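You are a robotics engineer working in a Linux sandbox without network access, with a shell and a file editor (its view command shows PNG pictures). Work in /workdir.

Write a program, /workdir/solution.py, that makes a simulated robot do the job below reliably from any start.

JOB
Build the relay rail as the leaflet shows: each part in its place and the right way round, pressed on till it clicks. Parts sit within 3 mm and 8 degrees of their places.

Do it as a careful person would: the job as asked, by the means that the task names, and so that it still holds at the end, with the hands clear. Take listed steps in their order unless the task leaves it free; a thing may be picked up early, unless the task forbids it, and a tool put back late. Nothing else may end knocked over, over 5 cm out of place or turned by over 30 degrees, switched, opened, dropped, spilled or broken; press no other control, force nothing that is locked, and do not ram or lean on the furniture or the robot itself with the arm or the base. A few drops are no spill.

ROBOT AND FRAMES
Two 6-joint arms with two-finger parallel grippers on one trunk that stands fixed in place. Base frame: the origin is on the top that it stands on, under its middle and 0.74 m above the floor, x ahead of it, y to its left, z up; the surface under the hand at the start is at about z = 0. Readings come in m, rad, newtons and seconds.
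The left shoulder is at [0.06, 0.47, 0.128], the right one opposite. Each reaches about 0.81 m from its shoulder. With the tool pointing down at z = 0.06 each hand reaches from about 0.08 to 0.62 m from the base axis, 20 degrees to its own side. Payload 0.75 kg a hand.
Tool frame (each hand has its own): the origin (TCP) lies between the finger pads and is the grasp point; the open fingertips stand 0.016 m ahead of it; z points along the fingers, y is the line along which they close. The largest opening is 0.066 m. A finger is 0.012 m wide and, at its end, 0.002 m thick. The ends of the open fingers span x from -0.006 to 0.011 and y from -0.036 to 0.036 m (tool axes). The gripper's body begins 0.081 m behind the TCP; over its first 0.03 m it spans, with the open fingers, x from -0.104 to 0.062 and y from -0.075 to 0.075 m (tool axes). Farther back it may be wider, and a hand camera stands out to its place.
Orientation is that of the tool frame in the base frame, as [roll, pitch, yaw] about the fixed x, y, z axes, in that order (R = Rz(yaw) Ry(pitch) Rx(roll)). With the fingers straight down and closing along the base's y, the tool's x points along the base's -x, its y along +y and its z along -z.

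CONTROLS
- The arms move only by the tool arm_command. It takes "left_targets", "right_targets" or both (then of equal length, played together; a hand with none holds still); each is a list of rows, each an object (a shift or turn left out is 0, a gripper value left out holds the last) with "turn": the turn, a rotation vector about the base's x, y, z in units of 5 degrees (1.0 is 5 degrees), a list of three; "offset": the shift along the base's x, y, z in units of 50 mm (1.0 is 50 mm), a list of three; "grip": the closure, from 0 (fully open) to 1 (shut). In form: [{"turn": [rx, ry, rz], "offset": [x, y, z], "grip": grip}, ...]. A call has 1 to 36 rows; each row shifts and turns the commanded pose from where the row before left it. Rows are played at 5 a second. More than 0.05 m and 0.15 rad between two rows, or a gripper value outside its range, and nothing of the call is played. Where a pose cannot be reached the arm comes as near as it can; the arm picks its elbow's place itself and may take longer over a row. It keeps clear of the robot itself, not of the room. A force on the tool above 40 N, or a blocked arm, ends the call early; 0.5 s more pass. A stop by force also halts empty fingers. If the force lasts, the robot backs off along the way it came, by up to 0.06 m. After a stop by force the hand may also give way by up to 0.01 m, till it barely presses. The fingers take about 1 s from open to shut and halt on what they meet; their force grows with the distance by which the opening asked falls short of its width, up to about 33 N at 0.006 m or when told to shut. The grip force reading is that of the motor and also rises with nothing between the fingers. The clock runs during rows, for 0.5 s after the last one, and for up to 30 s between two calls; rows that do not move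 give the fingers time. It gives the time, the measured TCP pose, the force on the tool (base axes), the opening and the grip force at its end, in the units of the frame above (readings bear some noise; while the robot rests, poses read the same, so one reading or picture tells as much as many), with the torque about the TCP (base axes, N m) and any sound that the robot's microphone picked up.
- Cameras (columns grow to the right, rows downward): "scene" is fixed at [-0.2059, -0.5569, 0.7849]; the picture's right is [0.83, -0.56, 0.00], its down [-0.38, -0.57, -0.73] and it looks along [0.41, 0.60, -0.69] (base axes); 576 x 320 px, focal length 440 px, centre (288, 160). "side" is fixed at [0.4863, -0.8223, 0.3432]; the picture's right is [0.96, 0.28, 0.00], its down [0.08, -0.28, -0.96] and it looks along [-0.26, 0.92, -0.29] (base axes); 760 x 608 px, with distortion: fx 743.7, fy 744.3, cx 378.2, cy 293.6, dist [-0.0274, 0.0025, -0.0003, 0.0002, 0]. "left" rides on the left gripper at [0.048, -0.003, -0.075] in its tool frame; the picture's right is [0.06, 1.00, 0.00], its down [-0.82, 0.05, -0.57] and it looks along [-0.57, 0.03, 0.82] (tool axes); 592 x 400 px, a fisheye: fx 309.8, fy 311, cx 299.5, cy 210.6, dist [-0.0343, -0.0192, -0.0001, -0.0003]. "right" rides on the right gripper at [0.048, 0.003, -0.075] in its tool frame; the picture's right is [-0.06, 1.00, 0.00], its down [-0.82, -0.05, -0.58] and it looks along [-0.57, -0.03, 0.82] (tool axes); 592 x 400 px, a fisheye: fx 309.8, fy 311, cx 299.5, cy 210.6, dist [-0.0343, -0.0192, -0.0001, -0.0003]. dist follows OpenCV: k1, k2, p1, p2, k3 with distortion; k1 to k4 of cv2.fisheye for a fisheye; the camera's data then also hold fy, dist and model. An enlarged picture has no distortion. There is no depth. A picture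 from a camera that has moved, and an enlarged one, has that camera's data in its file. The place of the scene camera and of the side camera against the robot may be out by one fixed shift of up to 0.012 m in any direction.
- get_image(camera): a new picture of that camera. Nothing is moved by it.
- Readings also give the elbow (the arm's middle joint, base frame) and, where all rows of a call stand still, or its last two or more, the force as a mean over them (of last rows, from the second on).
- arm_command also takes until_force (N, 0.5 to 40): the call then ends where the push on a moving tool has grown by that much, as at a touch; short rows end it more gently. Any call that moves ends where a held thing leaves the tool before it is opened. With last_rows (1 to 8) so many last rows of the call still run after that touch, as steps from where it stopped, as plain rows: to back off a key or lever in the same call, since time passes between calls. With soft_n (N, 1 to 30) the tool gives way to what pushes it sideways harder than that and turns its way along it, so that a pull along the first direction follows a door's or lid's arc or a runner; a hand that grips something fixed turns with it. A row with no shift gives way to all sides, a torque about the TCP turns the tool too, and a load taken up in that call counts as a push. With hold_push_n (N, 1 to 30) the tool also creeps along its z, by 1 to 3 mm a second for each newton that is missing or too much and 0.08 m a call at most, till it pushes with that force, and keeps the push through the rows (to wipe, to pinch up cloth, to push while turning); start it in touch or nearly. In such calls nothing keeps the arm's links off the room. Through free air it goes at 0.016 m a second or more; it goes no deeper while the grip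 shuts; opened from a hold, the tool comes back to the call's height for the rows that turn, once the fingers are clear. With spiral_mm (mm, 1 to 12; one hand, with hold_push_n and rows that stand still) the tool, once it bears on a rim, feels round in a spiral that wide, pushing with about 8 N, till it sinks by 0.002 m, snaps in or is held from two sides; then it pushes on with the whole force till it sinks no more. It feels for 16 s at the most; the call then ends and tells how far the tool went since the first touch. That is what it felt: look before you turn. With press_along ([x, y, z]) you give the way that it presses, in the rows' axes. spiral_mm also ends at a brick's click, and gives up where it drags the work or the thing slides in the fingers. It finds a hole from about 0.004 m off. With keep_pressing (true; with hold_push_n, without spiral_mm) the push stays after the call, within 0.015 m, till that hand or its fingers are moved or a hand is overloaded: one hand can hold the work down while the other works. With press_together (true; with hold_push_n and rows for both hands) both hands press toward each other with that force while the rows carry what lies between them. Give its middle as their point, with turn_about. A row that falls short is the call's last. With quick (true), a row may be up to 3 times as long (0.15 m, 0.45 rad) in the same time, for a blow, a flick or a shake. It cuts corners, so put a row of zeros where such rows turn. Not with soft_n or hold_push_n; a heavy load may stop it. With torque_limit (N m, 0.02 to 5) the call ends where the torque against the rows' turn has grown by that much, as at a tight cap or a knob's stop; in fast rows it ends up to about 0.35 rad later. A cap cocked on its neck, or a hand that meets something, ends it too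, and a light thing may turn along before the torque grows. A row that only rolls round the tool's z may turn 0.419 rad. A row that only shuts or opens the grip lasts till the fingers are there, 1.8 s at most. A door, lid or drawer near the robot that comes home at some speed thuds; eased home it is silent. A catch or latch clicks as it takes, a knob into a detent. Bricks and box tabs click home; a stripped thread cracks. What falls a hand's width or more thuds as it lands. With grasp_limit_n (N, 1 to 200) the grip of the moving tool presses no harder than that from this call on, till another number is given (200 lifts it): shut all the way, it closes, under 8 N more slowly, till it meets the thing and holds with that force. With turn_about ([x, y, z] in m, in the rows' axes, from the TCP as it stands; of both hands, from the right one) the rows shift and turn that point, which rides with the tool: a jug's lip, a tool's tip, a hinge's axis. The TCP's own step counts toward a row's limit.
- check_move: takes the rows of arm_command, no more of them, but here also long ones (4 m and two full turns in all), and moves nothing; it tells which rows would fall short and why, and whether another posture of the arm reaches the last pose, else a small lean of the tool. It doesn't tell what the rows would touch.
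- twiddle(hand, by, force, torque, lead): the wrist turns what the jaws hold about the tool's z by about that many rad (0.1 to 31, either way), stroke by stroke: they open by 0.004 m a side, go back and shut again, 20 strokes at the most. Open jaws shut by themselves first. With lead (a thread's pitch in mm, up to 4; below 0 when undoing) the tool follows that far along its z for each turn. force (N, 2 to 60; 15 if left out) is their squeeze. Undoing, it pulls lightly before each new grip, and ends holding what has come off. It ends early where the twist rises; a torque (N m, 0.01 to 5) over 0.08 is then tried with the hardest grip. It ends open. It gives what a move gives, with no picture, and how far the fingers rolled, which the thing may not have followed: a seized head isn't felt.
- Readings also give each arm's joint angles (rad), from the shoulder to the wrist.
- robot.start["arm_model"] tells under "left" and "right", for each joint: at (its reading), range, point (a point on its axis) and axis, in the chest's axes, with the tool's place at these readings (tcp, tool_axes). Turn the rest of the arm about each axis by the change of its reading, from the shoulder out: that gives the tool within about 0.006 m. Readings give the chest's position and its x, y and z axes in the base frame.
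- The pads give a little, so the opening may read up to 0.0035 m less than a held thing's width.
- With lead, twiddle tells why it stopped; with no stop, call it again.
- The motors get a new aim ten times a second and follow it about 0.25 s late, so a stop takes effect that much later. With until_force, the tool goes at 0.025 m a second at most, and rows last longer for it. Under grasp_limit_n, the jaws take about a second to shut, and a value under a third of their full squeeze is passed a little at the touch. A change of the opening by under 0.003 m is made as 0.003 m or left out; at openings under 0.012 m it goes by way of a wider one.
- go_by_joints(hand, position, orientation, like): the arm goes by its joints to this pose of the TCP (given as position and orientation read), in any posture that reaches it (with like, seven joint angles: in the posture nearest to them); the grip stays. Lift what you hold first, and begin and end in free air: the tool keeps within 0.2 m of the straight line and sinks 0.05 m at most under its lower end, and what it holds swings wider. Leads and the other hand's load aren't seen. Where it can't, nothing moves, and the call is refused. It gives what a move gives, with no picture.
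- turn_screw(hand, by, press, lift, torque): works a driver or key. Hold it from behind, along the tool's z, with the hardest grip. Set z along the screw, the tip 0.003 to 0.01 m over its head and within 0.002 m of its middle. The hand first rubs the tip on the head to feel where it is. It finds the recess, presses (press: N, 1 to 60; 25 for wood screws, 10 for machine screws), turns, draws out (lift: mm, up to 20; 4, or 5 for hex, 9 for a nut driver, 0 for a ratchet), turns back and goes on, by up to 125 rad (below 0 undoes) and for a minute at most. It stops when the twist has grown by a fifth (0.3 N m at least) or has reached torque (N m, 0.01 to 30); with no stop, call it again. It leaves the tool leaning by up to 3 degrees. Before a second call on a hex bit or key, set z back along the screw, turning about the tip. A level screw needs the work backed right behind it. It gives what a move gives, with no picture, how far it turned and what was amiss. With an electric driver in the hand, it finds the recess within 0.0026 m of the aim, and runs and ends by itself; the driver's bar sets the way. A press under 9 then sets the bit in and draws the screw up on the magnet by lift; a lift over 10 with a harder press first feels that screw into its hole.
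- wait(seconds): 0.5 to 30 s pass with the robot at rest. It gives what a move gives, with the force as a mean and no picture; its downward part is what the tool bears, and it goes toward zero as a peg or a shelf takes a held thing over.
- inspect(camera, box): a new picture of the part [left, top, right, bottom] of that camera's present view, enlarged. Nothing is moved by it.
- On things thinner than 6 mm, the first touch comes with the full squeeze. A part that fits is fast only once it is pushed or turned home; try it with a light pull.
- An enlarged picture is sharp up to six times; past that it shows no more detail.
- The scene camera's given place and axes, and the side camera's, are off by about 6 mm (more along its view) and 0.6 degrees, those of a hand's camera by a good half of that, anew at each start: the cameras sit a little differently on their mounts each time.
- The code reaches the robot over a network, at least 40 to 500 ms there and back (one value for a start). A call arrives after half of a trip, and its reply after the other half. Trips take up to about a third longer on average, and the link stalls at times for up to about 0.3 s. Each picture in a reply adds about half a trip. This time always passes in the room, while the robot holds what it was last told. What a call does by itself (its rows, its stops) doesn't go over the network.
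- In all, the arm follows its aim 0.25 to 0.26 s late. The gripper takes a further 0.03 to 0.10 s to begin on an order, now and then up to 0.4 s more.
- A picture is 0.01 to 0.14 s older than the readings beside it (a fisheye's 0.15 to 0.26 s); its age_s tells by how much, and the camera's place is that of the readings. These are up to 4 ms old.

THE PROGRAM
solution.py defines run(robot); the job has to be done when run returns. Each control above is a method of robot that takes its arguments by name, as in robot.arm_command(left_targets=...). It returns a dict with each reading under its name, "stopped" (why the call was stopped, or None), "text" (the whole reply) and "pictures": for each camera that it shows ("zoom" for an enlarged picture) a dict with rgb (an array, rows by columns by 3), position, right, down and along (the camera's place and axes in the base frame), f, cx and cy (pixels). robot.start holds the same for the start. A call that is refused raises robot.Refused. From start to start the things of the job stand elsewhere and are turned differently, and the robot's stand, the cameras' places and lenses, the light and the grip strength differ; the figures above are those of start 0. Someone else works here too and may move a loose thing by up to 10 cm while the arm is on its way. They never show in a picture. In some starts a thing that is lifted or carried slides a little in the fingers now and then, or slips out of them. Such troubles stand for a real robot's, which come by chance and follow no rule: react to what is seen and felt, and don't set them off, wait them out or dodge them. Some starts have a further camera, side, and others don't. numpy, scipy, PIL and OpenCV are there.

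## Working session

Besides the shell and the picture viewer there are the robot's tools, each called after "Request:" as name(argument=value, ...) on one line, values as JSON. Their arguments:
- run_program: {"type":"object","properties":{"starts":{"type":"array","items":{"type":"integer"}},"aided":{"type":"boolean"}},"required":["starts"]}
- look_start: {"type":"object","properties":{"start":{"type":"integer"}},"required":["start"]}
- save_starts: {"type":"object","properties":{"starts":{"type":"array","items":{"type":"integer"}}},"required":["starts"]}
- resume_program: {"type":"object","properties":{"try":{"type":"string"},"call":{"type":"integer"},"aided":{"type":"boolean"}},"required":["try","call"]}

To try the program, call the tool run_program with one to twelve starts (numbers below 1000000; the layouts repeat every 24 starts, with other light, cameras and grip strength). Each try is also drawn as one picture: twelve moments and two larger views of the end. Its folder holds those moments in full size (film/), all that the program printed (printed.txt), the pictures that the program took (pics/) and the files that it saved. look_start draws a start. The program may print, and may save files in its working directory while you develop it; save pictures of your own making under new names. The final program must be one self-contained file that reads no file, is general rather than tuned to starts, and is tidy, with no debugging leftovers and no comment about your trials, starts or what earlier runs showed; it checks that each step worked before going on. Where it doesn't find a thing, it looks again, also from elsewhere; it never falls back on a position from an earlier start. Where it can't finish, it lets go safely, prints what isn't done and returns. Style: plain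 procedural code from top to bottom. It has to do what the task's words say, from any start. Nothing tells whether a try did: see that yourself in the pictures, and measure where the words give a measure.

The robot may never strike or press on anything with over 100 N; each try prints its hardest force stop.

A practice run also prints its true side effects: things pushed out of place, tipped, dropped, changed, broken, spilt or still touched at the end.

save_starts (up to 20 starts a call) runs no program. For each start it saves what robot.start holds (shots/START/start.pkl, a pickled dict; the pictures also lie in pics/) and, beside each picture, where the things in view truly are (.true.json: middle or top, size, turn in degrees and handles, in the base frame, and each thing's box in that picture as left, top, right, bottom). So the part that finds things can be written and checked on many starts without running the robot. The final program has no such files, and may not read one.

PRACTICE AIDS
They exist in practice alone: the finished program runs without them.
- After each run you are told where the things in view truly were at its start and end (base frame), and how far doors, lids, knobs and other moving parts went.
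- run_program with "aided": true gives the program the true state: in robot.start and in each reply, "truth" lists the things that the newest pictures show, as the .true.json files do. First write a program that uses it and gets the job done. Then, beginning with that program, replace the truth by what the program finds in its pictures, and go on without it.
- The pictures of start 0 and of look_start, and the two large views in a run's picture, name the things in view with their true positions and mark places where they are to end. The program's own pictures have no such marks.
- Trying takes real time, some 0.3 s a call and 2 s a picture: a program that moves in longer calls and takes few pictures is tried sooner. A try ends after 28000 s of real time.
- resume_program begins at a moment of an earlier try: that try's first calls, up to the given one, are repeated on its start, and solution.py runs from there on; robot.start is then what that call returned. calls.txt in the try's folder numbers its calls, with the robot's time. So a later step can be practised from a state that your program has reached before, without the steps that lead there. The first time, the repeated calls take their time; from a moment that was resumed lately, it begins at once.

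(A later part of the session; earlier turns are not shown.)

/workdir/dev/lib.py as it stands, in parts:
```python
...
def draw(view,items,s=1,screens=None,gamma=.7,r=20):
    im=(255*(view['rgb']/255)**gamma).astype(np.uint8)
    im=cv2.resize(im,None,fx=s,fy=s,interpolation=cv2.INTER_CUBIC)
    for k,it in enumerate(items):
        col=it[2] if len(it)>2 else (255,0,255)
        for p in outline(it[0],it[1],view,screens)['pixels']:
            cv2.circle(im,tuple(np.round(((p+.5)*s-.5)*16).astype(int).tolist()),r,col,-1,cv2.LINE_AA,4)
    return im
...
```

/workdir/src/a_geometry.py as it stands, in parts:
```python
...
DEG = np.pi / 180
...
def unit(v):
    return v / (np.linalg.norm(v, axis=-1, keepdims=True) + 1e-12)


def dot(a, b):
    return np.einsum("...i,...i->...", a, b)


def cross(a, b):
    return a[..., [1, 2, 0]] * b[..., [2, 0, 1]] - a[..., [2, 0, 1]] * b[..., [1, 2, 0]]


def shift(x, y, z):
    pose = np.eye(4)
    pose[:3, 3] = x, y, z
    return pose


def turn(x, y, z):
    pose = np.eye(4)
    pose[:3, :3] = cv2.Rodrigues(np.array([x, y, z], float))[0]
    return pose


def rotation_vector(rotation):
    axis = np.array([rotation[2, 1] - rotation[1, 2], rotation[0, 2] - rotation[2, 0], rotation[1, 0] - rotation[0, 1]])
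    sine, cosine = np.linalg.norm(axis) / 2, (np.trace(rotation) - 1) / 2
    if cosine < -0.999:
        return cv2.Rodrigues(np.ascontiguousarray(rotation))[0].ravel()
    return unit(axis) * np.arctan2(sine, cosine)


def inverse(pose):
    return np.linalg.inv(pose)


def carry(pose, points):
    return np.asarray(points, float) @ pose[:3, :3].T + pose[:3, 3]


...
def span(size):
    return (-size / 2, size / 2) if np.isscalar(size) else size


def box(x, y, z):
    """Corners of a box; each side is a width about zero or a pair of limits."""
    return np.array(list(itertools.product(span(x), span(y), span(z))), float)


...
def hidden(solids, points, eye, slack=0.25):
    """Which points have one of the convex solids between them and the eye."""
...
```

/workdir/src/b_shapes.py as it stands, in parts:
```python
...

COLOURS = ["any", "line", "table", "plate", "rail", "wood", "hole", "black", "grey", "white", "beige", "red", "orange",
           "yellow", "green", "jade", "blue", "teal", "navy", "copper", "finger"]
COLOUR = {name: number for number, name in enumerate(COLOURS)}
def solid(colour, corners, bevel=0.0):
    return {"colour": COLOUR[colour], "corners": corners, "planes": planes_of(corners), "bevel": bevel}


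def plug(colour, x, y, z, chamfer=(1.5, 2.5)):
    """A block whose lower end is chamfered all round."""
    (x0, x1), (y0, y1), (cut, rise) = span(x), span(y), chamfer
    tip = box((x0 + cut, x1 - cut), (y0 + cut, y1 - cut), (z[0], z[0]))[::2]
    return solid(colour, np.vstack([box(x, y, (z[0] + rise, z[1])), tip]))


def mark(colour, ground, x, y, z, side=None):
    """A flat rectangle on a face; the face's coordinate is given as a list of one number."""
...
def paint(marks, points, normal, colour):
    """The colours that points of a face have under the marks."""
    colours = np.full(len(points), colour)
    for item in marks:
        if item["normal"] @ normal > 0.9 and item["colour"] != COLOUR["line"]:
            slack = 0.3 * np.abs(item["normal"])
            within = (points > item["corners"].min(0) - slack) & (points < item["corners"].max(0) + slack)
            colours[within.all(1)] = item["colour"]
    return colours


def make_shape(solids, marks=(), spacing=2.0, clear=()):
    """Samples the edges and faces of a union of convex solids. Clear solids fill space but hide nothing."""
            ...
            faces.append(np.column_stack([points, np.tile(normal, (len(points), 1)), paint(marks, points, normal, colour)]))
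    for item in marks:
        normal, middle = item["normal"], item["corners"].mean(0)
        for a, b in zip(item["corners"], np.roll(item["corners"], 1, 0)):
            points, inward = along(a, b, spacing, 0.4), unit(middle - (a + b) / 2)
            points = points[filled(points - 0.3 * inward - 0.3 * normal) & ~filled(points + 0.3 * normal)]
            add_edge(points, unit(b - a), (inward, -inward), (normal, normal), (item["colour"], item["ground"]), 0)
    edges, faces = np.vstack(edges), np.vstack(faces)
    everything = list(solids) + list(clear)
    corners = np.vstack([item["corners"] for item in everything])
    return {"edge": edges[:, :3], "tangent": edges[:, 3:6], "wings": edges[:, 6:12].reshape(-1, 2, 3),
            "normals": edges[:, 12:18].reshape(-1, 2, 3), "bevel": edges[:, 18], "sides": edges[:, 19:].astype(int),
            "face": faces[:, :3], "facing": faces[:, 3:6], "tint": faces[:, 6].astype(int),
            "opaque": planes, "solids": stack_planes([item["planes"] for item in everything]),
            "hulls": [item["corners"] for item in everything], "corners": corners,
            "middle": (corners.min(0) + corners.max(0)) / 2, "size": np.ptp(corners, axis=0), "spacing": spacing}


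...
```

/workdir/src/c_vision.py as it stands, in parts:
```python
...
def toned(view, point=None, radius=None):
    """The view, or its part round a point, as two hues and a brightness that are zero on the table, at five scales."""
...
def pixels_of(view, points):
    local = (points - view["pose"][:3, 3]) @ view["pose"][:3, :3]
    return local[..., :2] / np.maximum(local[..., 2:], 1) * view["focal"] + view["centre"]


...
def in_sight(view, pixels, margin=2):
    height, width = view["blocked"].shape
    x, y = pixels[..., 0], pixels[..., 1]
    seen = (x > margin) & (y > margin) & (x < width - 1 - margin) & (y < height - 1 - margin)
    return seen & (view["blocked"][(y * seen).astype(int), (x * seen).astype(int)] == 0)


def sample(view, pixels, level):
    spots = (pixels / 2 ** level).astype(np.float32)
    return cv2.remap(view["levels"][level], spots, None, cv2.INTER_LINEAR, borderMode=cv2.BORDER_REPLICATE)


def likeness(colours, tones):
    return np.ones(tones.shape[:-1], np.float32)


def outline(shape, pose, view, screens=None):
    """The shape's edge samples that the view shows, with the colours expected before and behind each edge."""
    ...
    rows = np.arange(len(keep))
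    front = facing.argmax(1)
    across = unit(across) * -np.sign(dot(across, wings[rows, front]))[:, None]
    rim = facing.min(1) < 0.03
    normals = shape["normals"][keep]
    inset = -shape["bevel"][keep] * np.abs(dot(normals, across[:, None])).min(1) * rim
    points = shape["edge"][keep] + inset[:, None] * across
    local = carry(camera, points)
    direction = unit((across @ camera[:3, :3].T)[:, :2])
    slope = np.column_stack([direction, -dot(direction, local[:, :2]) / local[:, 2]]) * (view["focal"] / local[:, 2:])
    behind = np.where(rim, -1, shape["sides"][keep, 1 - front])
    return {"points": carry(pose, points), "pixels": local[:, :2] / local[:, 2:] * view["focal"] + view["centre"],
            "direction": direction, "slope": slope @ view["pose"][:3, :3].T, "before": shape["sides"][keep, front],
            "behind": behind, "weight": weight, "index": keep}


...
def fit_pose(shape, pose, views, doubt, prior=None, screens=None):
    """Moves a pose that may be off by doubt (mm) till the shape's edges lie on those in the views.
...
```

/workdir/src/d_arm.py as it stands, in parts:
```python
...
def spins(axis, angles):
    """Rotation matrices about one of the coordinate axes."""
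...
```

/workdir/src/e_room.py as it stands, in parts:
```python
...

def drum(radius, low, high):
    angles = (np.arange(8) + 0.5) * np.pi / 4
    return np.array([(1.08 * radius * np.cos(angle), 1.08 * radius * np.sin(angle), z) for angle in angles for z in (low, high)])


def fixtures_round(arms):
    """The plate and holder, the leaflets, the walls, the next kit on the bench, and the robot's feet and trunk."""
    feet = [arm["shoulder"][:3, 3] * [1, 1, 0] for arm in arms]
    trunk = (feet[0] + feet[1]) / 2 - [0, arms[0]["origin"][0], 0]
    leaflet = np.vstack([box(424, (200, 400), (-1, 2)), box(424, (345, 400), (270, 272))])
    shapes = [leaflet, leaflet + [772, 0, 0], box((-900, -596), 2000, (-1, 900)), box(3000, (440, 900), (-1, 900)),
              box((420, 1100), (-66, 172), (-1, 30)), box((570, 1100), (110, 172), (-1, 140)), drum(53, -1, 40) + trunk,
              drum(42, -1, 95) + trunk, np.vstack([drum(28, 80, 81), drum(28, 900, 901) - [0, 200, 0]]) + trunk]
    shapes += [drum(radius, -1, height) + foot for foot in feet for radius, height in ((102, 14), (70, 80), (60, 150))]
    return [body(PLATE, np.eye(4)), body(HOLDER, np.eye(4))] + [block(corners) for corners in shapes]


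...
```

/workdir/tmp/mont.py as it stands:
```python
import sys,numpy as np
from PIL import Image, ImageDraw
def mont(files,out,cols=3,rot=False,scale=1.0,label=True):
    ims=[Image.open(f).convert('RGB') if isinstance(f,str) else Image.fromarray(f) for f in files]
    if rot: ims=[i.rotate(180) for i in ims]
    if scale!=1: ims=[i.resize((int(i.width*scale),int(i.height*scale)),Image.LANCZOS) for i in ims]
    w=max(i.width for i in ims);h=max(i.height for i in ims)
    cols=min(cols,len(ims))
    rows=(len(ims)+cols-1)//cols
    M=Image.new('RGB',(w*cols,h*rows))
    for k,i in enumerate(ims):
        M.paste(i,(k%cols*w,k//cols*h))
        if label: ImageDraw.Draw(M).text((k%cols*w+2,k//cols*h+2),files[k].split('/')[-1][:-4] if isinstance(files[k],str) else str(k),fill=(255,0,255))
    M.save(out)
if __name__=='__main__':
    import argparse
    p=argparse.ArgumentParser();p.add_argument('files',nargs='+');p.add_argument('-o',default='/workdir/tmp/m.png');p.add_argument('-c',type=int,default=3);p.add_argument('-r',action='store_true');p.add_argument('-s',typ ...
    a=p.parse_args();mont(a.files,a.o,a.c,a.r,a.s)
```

View /workdir/tmp/m.png

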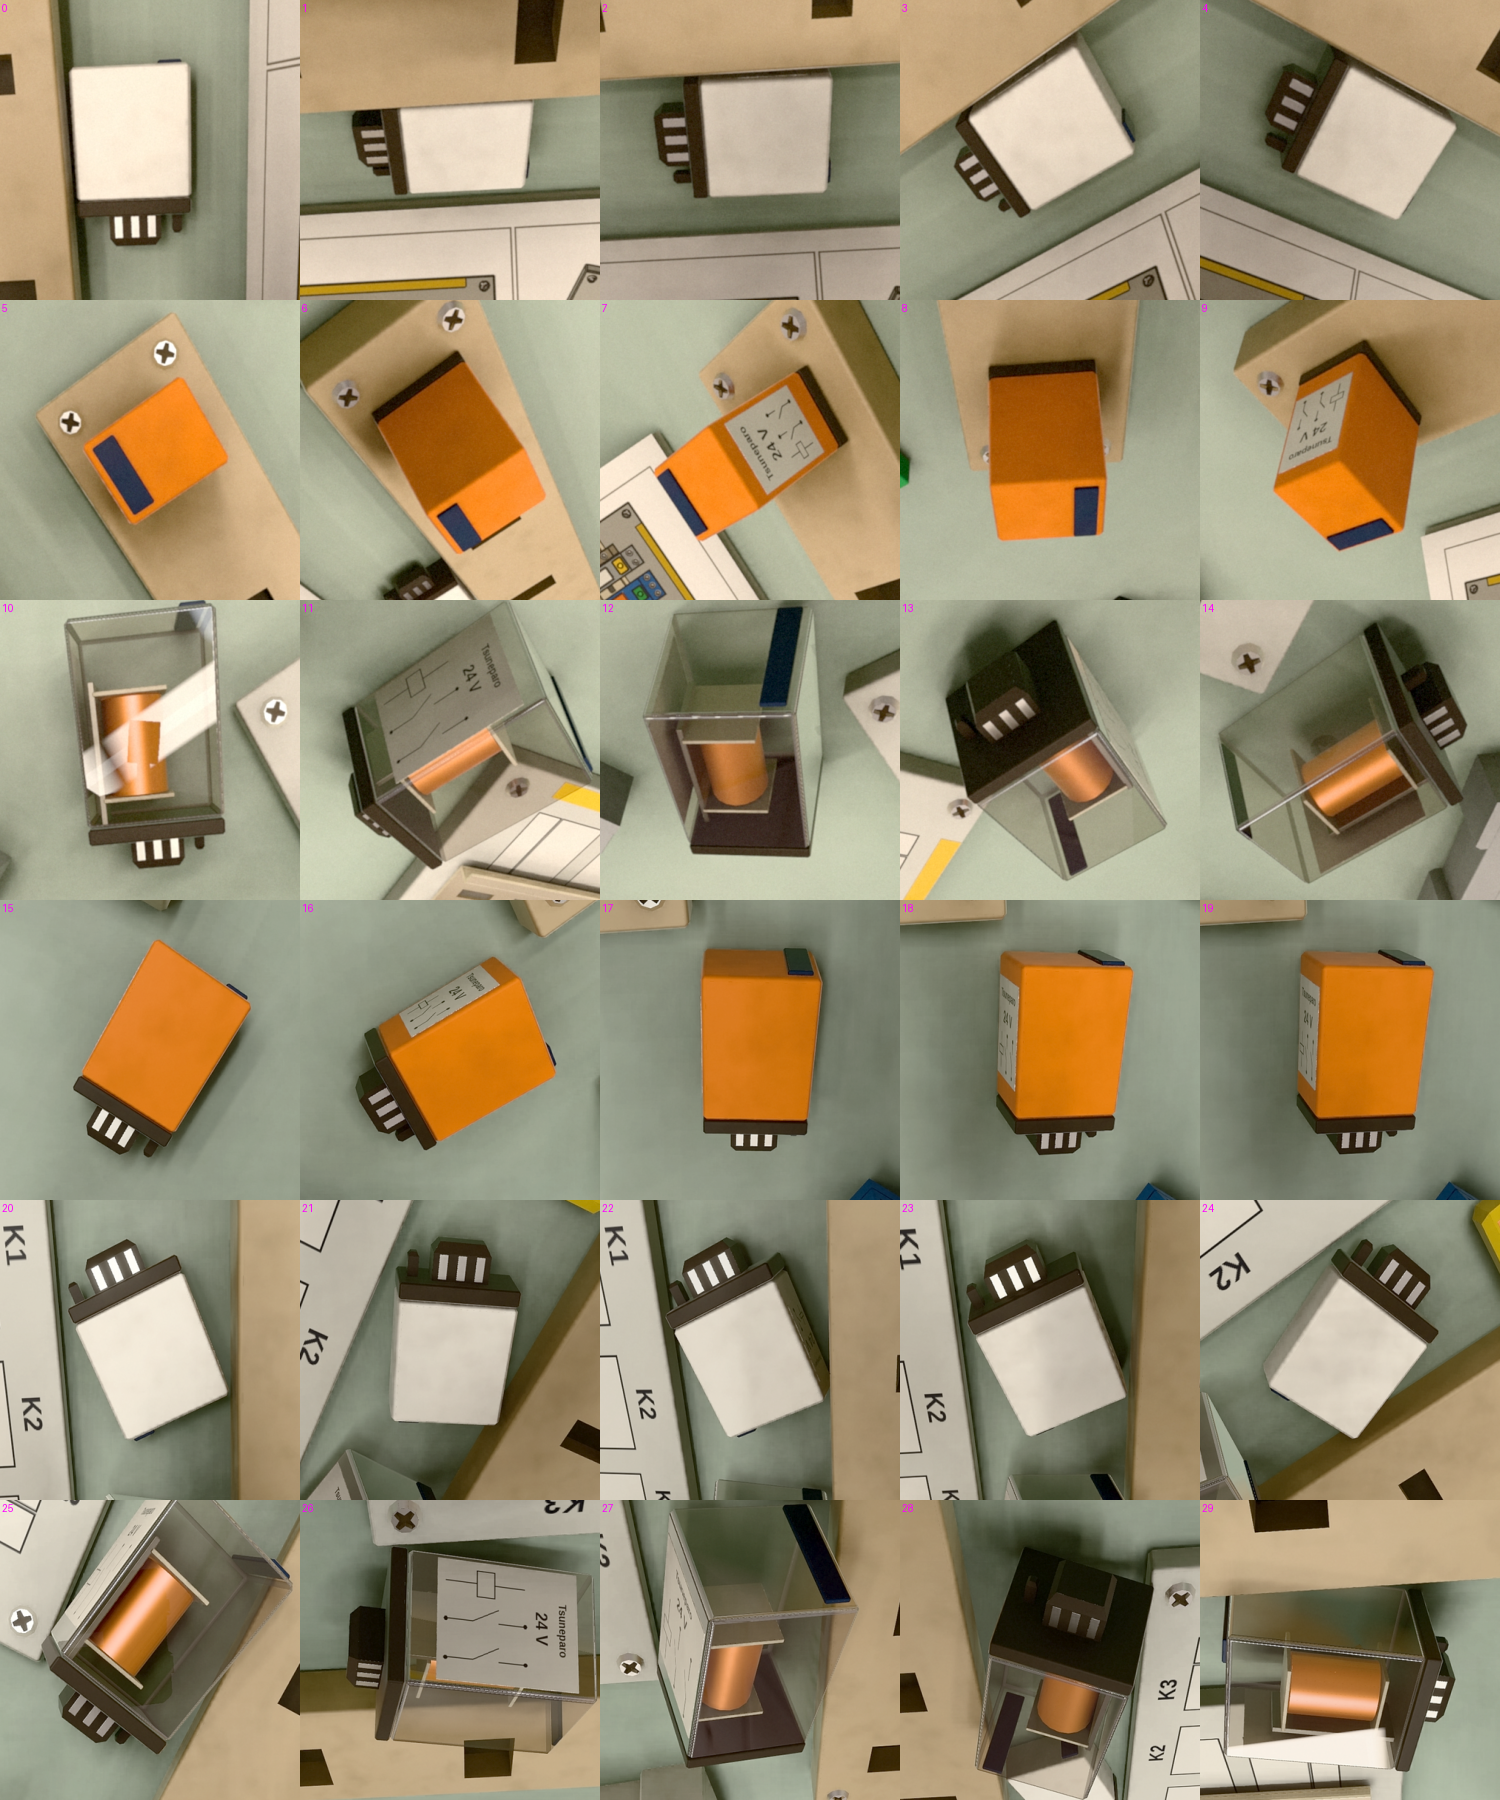

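```bash
cd /workdir && python - <<'E'
import sys;sys.path.insert(0,"/workdir/dev")
from lib import *
ims=[]
for st in (31,):
    for n,t,v in pickle.load(open(f'runs/013_start{st}/survey.pkl','rb'))[2]:
        if n!='relay': ims.append(cv2.resize(draw(toned(v,t,18 if 'lamp' in n else 24 if n in('fuse carrier','terminal bridge') else 40),[]),(220,220),interpolation=cv2.INTER_AREA))
mont(ims,'tmp/m.png',8)
E
```

```text
(no output)
```

View /workdir/tmp/m.png

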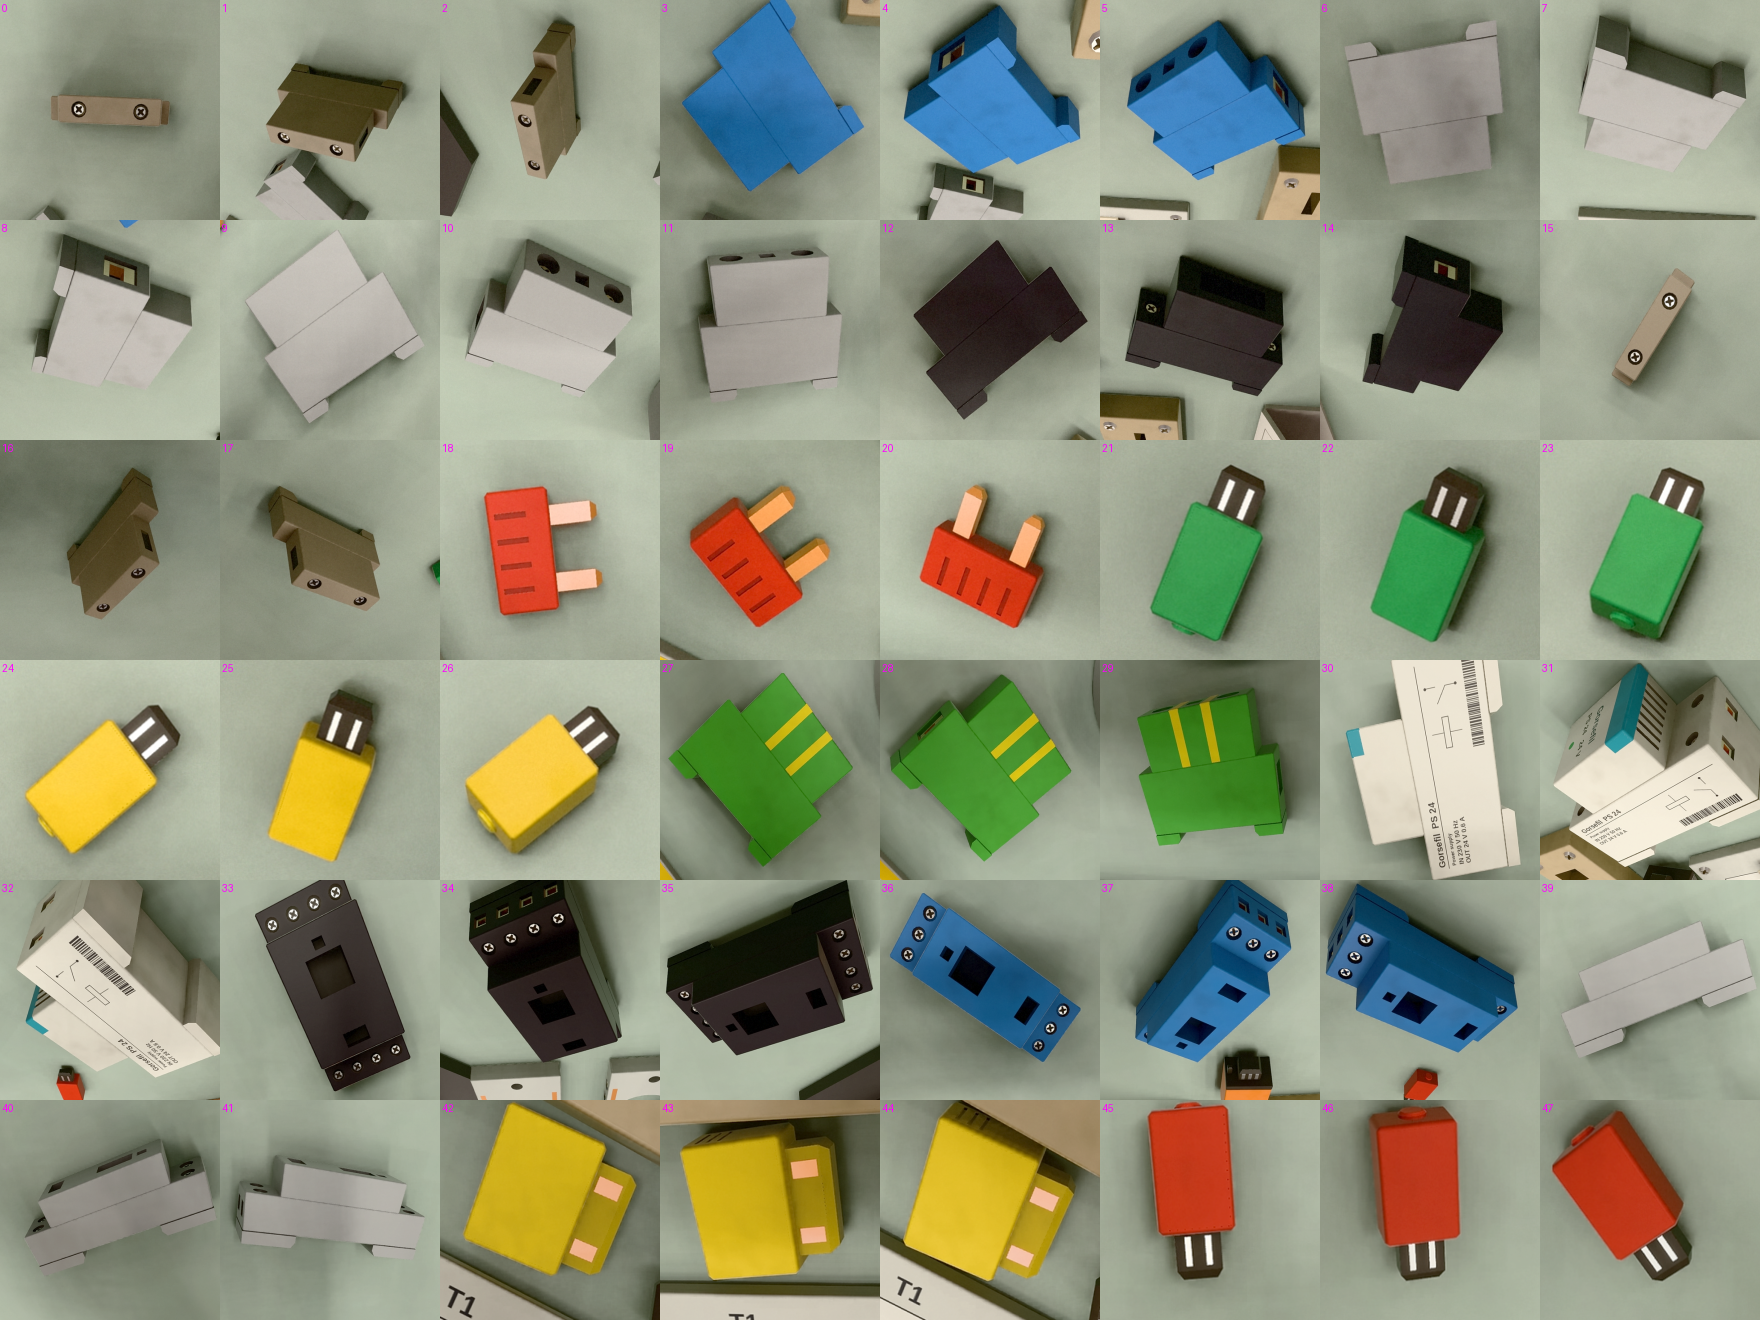

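```bash
cd /workdir && cat >> src/b_shapes.py <<'E'


def about(middle, size):
    return middle - size / 2, middle + size / 2


def both_sides(colour, ground, width, y, z):
    return [mark(colour, ground, [side * width / 2], y, z) for side in (-1, 1)]


def rail_solids(colour, width, length, shoulder, top_length, height):
    foot = np.array([(x, y, z) for x in span(width) for y, z in ((18, 5), (18, 2.5), (19.5, 0), (length / 2, 0), (length / 2, 5))])
    return [solid(colour, box(width, top_length, (shoulder, height))), solid(colour, box(width, length, (5, shoulder))),
            solid(colour, foot), solid(colour, foot * [1, -1, 1])]


def terminal_shape(colour):
    marks = [mark("hole", colour, 5, 5, [56])]
    marks += [mark("blur", colour, 9, about(y, 9), [56]) for y in (-14, 14)]
    marks += [mark("blur", colour, 10, [y], (13, 27)) for y in (-30, 30)]
    if colour == "green":
        marks += [item for y in (-6.6, 6.6) for item in both_sides("yellow", colour, 16, about(y, 3.8), (34.2, 55.8))]
    return make_shape(rail_solids(colour, 16, 60, 34, 46, 56), marks)


def end_stop_shape():
    marks = [mark("blur", "beige", 6, about(y, 6), [42]) for y in (-12, 12)]
    marks += [mark("blur", "beige", 5, [y], (27, 39)) for y in (-20, 20)]
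    return make_shape(rail_solids("beige", 10, 52, 22, 40, 42), marks)


def fuse_terminal_shape():
    marks = [mark("blur", "black", 10, [y], (10, 21)) for y in (-33, 33)]
    return make_shape(rail_solids("black", 18, 66, 26, 44, 46), marks)


def supply_shape():
    marks = both_sides("teal", "white", 36, (12.5, 22.5), (55, 60))
    marks += [mark("teal", "white", 36, (12.5, 22.5), [60]), mark("teal", "white", 36, [22.5], (55, 60))]
    return make_shape(rail_solids("white", 36, 84, 38, 45, 60), marks, 2.5)


def socket_shape(colour, width, slot):
    holes = [(slot, about(7, 14)), (4, about(18.5, 4)), (10, about(-19.7, 6))]
    return make_shape(rail_solids(colour, width, 80, 20, 53, 32), [mark("hole", colour, x, y, [32]) for x, y in holes])


def bridge_shape():
    pins = [plug("copper", about(x, 4), 4, (0, 12), (1, 1.7)) for x in (-8.2, 8.2)]
    return make_shape([solid("red", box(30, 9, (12, 28)), 0.5)] + pins, spacing=1.2)


def carrier_shape():
    return make_shape([solid("yellow", box(16, 34, (10, 36)), 0.5), plug("yellow", 10, 26, (0, 10))], spacing=1.4)


def lamp_shape(colour):
    marks = [mark("blur", "black", 5, [y], (2.5, 8)) for y in (-2.5, 2.5)]
    return make_shape([solid(colour, box(15, 10, (8, 29)), 0.5), plug("black", 9, 5, (0, 8), (1.2, 2))], marks, 1.0)


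def relay_shape(colour, width, length, height, slot):
    cover = solid(colour, box(width - 0.6, length - 0.6, (12, height)), 0.5)
    solids = [solid("black", box(width, length, (8, 12))), plug("black", slot - 1, 13, (0, 8)),
              plug("black", 3, about(11.5, 3), (3, 8), (0.7, 1)), solid("navy", box(width - 4, about(length / 2 - 5, 6), (height, height + 0.8)))]
    marks = both_sides("blur", "black", slot - 1, 11, (2.5, 8))
    if colour != "any":
        return make_shape([cover] + solids, marks + [mark("blur", colour, width - 4, [0.3 - length / 2], (16, height - 5))], 1.5)
    solids += [solid("copper", drum(8, 19, 43) - [0, 3, 0]), solid("white", box(width - 4, about(0.3 - length / 2, 0.6), (20, height - 5)))]
    return make_shape(solids, marks, 1.5, [cover])


def drum(radius, low, high):
    angles = (np.arange(8) + 0.5) * np.pi / 4
    return np.array([(1.08 * radius * np.cos(angle), 1.08 * radius * np.sin(angle), z) for angle in angles for z in (low, high)])


SHAPES = {"end stop": end_stop_shape(), "earth terminal": terminal_shape("green"), "neutral terminal": terminal_shape("blue"),
          "line terminal": terminal_shape("grey"), "fuse terminal": fuse_terminal_shape(), "power supply": supply_shape(),
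          "black socket": socket_shape("black", 38, 15), "blue socket": socket_shape("blue", 28, 13),
          "grey socket": socket_shape("grey", 20, 9), "bridge": bridge_shape(), "fuse carrier": carrier_shape(),
          "red lamp": lamp_shape("red"), "green lamp": lamp_shape("jade"), "yellow lamp": lamp_shape("yellow"),
          "clear relay": relay_shape("any", 34, 32, 64, 15), "orange relay": relay_shape("orange", 24, 30, 54, 13),
          "white relay": relay_shape("white", 16, 30, 46, 9)}
E
python - <<'E'
s=open('/workdir/src/e_room.py').read()
a=s.index('def drum');b=s.index('def fixtures_round');open('/workdir/src/e_room.py','w').write(s[:a]+s[b:])
s=open('/workdir/src/b_shapes.py').read()
s=s.replace('["any", "line", "table"','["any", "line", "blur", "table"').replace(', "copper", "finger"]',', "copper"]')
s=s.replace('''    for item in marks:
        normal, middle = item["normal"], item["corners"].mean(0)
''','''    for item in (item for item in marks if item["colour"] != COLOUR["blur"]):
        normal, middle = item["normal"], item["corners"].mean(0)
''').replace("    everything = list(solids) + list(clear)\n","    everything = list(clear) + list(solids)\n")
open('/workdir/src/b_shapes.py','w').write(s)
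E
cat > src/h_find.py <<'E'


# ---------------------------------------------------------------- finding the parts

CHIP, REACH, SPINS = 20, 9, 36


def templates_of(shape):
    """The shape's looks from all round, CHIP pixels in radius: for each way of looking, its edges and its colours."""
    if "templates" not in shape:
        rng, radius, count = np.random.default_rng(0), np.linalg.norm(shape["size"]) / 2, 230
        rotations, edges, patches = [], [], []
        for k in range(count):
            camera = turn(0, 0, 2.399963 * k) @ turn(0, np.arccos(1 - (2 * k + 1) / count), 0) @ shift(0, 0, -250)
            view = {"pose": shift(*shape["middle"]) @ camera, "focal": 250 * CHIP / radius, "centre": np.array([40, 40]),
                    "blocked": np.zeros((80, 80))}
            lines, (pixels, tints, areas) = outline(shape, np.eye(4), view), patches_of(shape, np.eye(4), view)
            weights = np.cumsum(lines["weight"] * np.where(lines["before"] == lines["behind"], 0.4, 1))
            chosen = np.searchsorted(weights, (np.arange(52) + 0.5) / 52 * weights[-1])
            edges.append(np.hstack([lines["pixels"] - 40, lines["direction"]])[chosen])
            areas = areas * np.where(tints > COLOUR["blur"], 1, 0.001)
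            chosen = np.searchsorted(np.cumsum(areas), (np.arange(30) + rng.random(30)) / 30.01 * areas.sum())
            patches.append(np.column_stack([pixels - 40, tints])[chosen])
            rotations.append(camera[:3, :3].T)
        spun, edges, patches = spins(2, np.arange(SPINS) * 2 * np.pi / SPINS)[:, None], np.array(edges), np.array(patches)
        flat = np.swapaxes(spun[..., :2, :2], -1, -2)
        ways = edges[..., 2:] @ flat
        layers = np.concatenate([np.round(np.arctan2(ways[..., 1], ways[..., 0]) / np.pi * 8) % 8,
                                 np.broadcast_to(8 + patches[..., 2], (SPINS, count, 30))], -1)
        spots = np.round(np.concatenate([edges[..., :2], patches[..., :2]], 1) @ flat) + CHIP + 1
        shape["templates"] = ((spun @ np.array(rotations)).reshape(-1, 3, 3).astype(np.float32),
                              np.stack([layers, spots[..., 1], spots[..., 0]]).reshape(3, SPINS * count, -1).astype(np.uint8))
    return shape["templates"]


def chip_layers(view, point, radius):
    """The view as if aimed at the point, at the templates' scale: eight layers of edges and one for each colour."""
    ahead = unit(point - view["pose"][:3, 3])
    right = unit(cross(view["pose"][:3, 1], ahead))
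    axes = np.column_stack([right, cross(ahead, right), ahead])
    steps = np.arange(-2 * (CHIP + 1 + REACH), 2 * (CHIP + 1 + REACH) + 1) / 2 * radius / CHIP
    pixels = pixels_of(view, point + steps[:, None, None] * axes[:, 1] + steps[:, None] * axes[:, 0])
    level = int(np.clip(np.log2(np.linalg.norm(pixels[60, 60] - pixels[60, 61])) + 0.5, 0, 4))
    tones, seen = sample(view, pixels, level), in_sight(view, pixels)
    across, down = (cv2.Sobel(tones, -1, *order) for order in ((1, 0), (0, 1)))
    xx, yy, xy = dot(across, across), dot(down, down), dot(across, down)
    strength = (xx + yy) / (xx + yy + 0.35 ** 2) * np.sqrt((xx + yy) / (cv2.dilate(xx + yy, np.ones((3, 3))) + 1e-6))
    angle = np.arctan2(2 * xy, xx - yy)
    layers = [cv2.dilate(strength * np.maximum(np.cos(angle - k * np.pi / 4), 0) ** 2, np.ones((4, 4))) for k in range(8)]
    layers += list(likeness(np.arange(len(COLOURS))[:, None, None], tones))
    layers = [cv2.pyrDown(np.where(seen, layer * 255, 90).astype(np.uint8)) for layer in layers]
    return np.array(layers), axes


def guesses(shape, view, point, leaning, count):
    """The few poses near the point whose templates suit the view best; they lie on a face unless leaning is allowed."""
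    radius = np.linalg.norm(shape["size"]) / 2
    layers, axes = chip_layers(view, point, radius)
    rotations, features = templates_of(shape)
    rotations = axes @ rotations
    keep = np.flatnonzero(np.abs(rotations[:, 2]).max(1) > (0 if leaning else np.cos(11 * DEG)))
    windows = np.lib.stride_tricks.sliding_window_view(layers, (2 * REACH + 1,) * 2, (1, 2))
    scores = np.vstack([windows[tuple(features[:, some])].sum(1, np.uint16) for some in np.array_split(keep, len(keep) // 200 + 1)])
    best, poses = scores.max((1, 2)).astype(float), []
    for _ in range(count):
        k = best.argmax()
        row, column = np.unravel_index(scores[k].argmax(), scores.shape[1:])
        pose = shift(*(point + axes[:, :2] @ [column - REACH, row - REACH] * radius / CHIP))
        pose[:3, :3] = cv2.Rodrigues(rotation_vector(rotations[keep[k]]))[0]
        poses.append((best[k] / 255 / features.shape[2], pose @ shift(*-shape["middle"])))
        for twin in (rotations[keep[k]], rotations[keep[k]] * [-1, -1, 1]):
            best[(rotations[keep] * twin).sum((1, 2)) > 1 + 2 * np.cos(25 * DEG)] = 0
    return poses
E
cat >> src/c_vision.py <<'E'


def patches_of(shape, pose, view, screens=None):
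    """The shape's face samples that the view shows: their pixels, colours and apparent sizes."""
    eye = carry(inverse(pose), view["pose"][:3, 3])
    areas, pixels = dot(shape["facing"], unit(eye - shape["face"])), pixels_of(view, carry(pose, shape["face"]))
    keep = np.flatnonzero((areas > 0.2) & in_sight(view, pixels))
    solids = [shape["opaque"]] + ([] if screens is None else [screens @ pose])
    for group in solids:
        keep = keep[~hidden(group, shape["face"][keep], eye)] if len(keep) else keep
    return pixels[keep], shape["tint"][keep], areas[keep]
E
cat > tmp/dim1.py <<'E'
import sys;sys.path.insert(0,"/workdir/dev")
from lib import *
NAMES={28:['end stop','earth terminal','neutral terminal','line terminal','line terminal','fuse terminal','end stop','bridge','fuse carrier','red lamp','white relay','orange relay','clear relay','power supply','black socket','blue socket','grey socket','green lamp','yellow lamp'],
31:['end stop','neutral terminal','line terminal','line terminal','fuse terminal','end stop','bridge','green lamp','yellow lamp','orange relay','white relay','clear relay','earth terminal','power supply','black socket','blue socket','grey socket','fuse carrier','red lamp']}
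out=[];ims=[]
for st in (28,31):
    close=pickle.load(open(f'runs/013_start{st}/survey.pkl','rb'))[2]
    groups=[list(g) for k,g in itertools.groupby(close,lambda c:tuple(c[1]))]
    for name,g in zip(NAMES[st],groups):
        S=SHAPES[name];t=g[0][1];V=[toned(c[2]) for c in g];t0=time.time();res=[]
        for v in V[:2]:
          for sc,P in guesses(S,v,t,True,5):
            for F in (np.eye(4),turn(0,0,np.pi)): res.append(fit_pose(S,fit_pose(S,P@F,V,6)[0],V,2)[:2]+(sc,))
        P,s,sc=max(res,key=lambda r:r[1]);c=carry(P,S['corners'])
        print(st,name,'|',g[0][0],round(s,2),round(sc,2),P[2,:3],'foot %.1f'%c[:,2].min(),(c.min(0)+c.max(0))/2-t,round(time.time()-t0,1))
        out.append((name,P,[c[2] for c in g]))
pickle.dump(out,open('tmp/close.pkl','wb'))
E
python tmp/dim1.py
```

```text
28 end stop | end stop 0.49 0.85 [-0.01  0.    1.  ] foot -0.2 [ 1.39  5.17 -0.19] 0.8
28 earth terminal | earth terminal 0.61 0.86 [1.   0.01 0.  ] foot -0.0 [0.05 3.15 0.25] 1.0
28 neutral terminal | neutral terminal 0.66 0.84 [ 1.    0.01 -0.01] foot -0.4 [-2.5   2.37  0.05] 0.9
28 line terminal | line terminal 0.58 0.88 [ 1.    0.01 -0.01] foot -1.4 [ 3.12  2.25 -0.96] 0.9
28 line terminal | line terminal 0.62 0.76 [ 1.   -0.02 -0.01] foot -1.9 [ 3.44  9.11 -1.  ] 0.8
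28 fuse terminal | fuse terminal 0.67 0.92 [ 1.   -0.01  0.  ] foot -0.2 [-0.34  3.11  0.04] 0.9
28 end stop | end stop 0.52 0.87 [ 0.02 -0.    1.  ] foot -0.3 [ 2.1   5.22 -0.22] 0.7
28 bridge | terminal bridge 0.57 0.86 [ 0.01 -1.    0.02] foot -0.6 [ 3.91  3.52 -0.83] 0.9
28 fuse carrier | fuse carrier 0.64 0.91 [ 0.99  0.02 -0.11] foot -3.6 [ 1.91  3.86 -1.87] 0.9
28 red lamp | lamp module 0.56 0.87 [-0.11 -0.29  0.95] foot -19.7 [ 3.58  3.51 -9.35] 0.8
28 white relay | relay 0.46 0.88 [-1.   -0.04 -0.08] foot -4.4 [ 0.64 -4.25 -2.58] 1.4
28 orange relay | relay 0.3 0.87 [0.04 0.09 1.  ] foot 0.8 [ 0.91  0.3  -5.87] 1.5
28 clear relay | relay 0.32 0.79 [ 0.01 -1.   -0.  ] foot 1.8 [-1.74 -2.21  2.95] 2.4
28 power supply | rail power supply 0.58 0.88 [ 1. -0.  0.] foot 0.4 [2.32 3.47 0.44] 1.0
28 black socket | rail socket 0.5 0.87 [0.01 0.   1.  ] foot -1.5 [ 3.11 -0.99 -1.22] 1.0
28 blue socket | rail socket 0.51 0.89 [-0.01  0.01  1.  ] foot -0.9 [ 1.1  -0.74 -0.56] 1.1
28 grey socket | rail socket 0.52 0.82 [ 1.    0.   -0.03] foot -0.4 [-2.31 -3.26  0.08] 1.0
28 green lamp | lamp module 0.6 0.86 [ 0.01  1.   -0.08] foot -2.2 [ 2.98  2.53 -1.29] 0.8
28 yellow lamp | lamp module 0.61 0.82 [-0.13 -0.99 -0.1 ] foot -3.3 [-1.46  1.89 -1.28] 0.8
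31 end stop | end stop 0.48 0.81 [-0.01 -0.01  1.  ] foot 0.0 [0.4  0.08 0.25] 0.7
31 neutral terminal | neutral terminal 0.52 0.85 [ 1.    0.02 -0.01] foot -0.1 [1.59 3.6  0.65] 0.8
31 line terminal | line terminal 0.59 0.79 [ 1.   -0.   -0.01] foot -0.4 [-1.55  3.29  0.13] 0.8
31 line terminal | line terminal 0.56 0.76 [-1.    0.01  0.  ] foot -1.3 [-3.13 -0.8  -0.84] 0.7
31 fuse terminal | fuse terminal 0.54 0.92 [ 1.   -0.01  0.01] foot 0.9 [ 1.   -2.29  1.24] 0.8
31 end stop | end stop 0.47 0.87 [ 0.03 -0.01  1.  ] foot 1.0 [-0.71 -0.08  1.3 ] 0.7
31 bridge | terminal bridge 0.56 0.87 [0.   1.   0.03] foot -1.2 [ 2.76  2.34 -1.37] 0.7
31 green lamp | lamp module 0.55 0.91 [-0.03 -1.    0.01] foot 0.7 [0.47 0.79 1.04] 0.7
31 yellow lamp | lamp module 0.55 0.85 [-0.03 -1.    0.04] foot -0.5 [2.04 2.1  0.1 ] 0.7
31 orange relay | relay 0.34 0.81 [-0.91 -0.16 -0.38] foot -19.4 [ 3.55  3.49 -7.58] 1.3
31 white relay | relay 0.46 0.87 [ 0.99 -0.04 -0.11] foot -5.3 [-1.36 -0.02 -2.92] 1.3
31 clear relay | relay 0.35 0.85 [ 0.97 -0.24 -0.03] foot -1.2 [-6.97 -0.77  4.65] 2.1
31 earth terminal | earth terminal 0.7 0.87 [1.   0.   0.01] foot -0.6 [-0.71  1.65 -0.4 ] 0.8
31 power supply | rail power supply 0.5 0.81 [ 1.  0. -0.] foot -0.5 [-2.04  0.59 -0.42] 0.9
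31 black socket | rail socket 0.71 0.89 [0. 0. 1.] foot -0.7 [ 0.17  2.89 -0.57] 0.9
31 blue socket | rail socket 0.59 0.86 [ 0.01 -0.    1.  ] foot -0.2 [-1.21  3.07  0.02] 0.8
31 grey socket | rail socket 0.6 0.83 [1.   0.   0.01] foot -1.0 [ 0.81  0.25 -0.87] 0.8
31 fuse carrier | fuse carrier 0.6 0.95 [-1.    0.05 -0.06] foot -2.7 [-0.81  1.53 -1.05] 0.7
31 red lamp | lamp module 0.58 0.85 [-0.01  1.   -0.01] foot -0.4 [ 0.74  4.66 -0.27] 0.7
```

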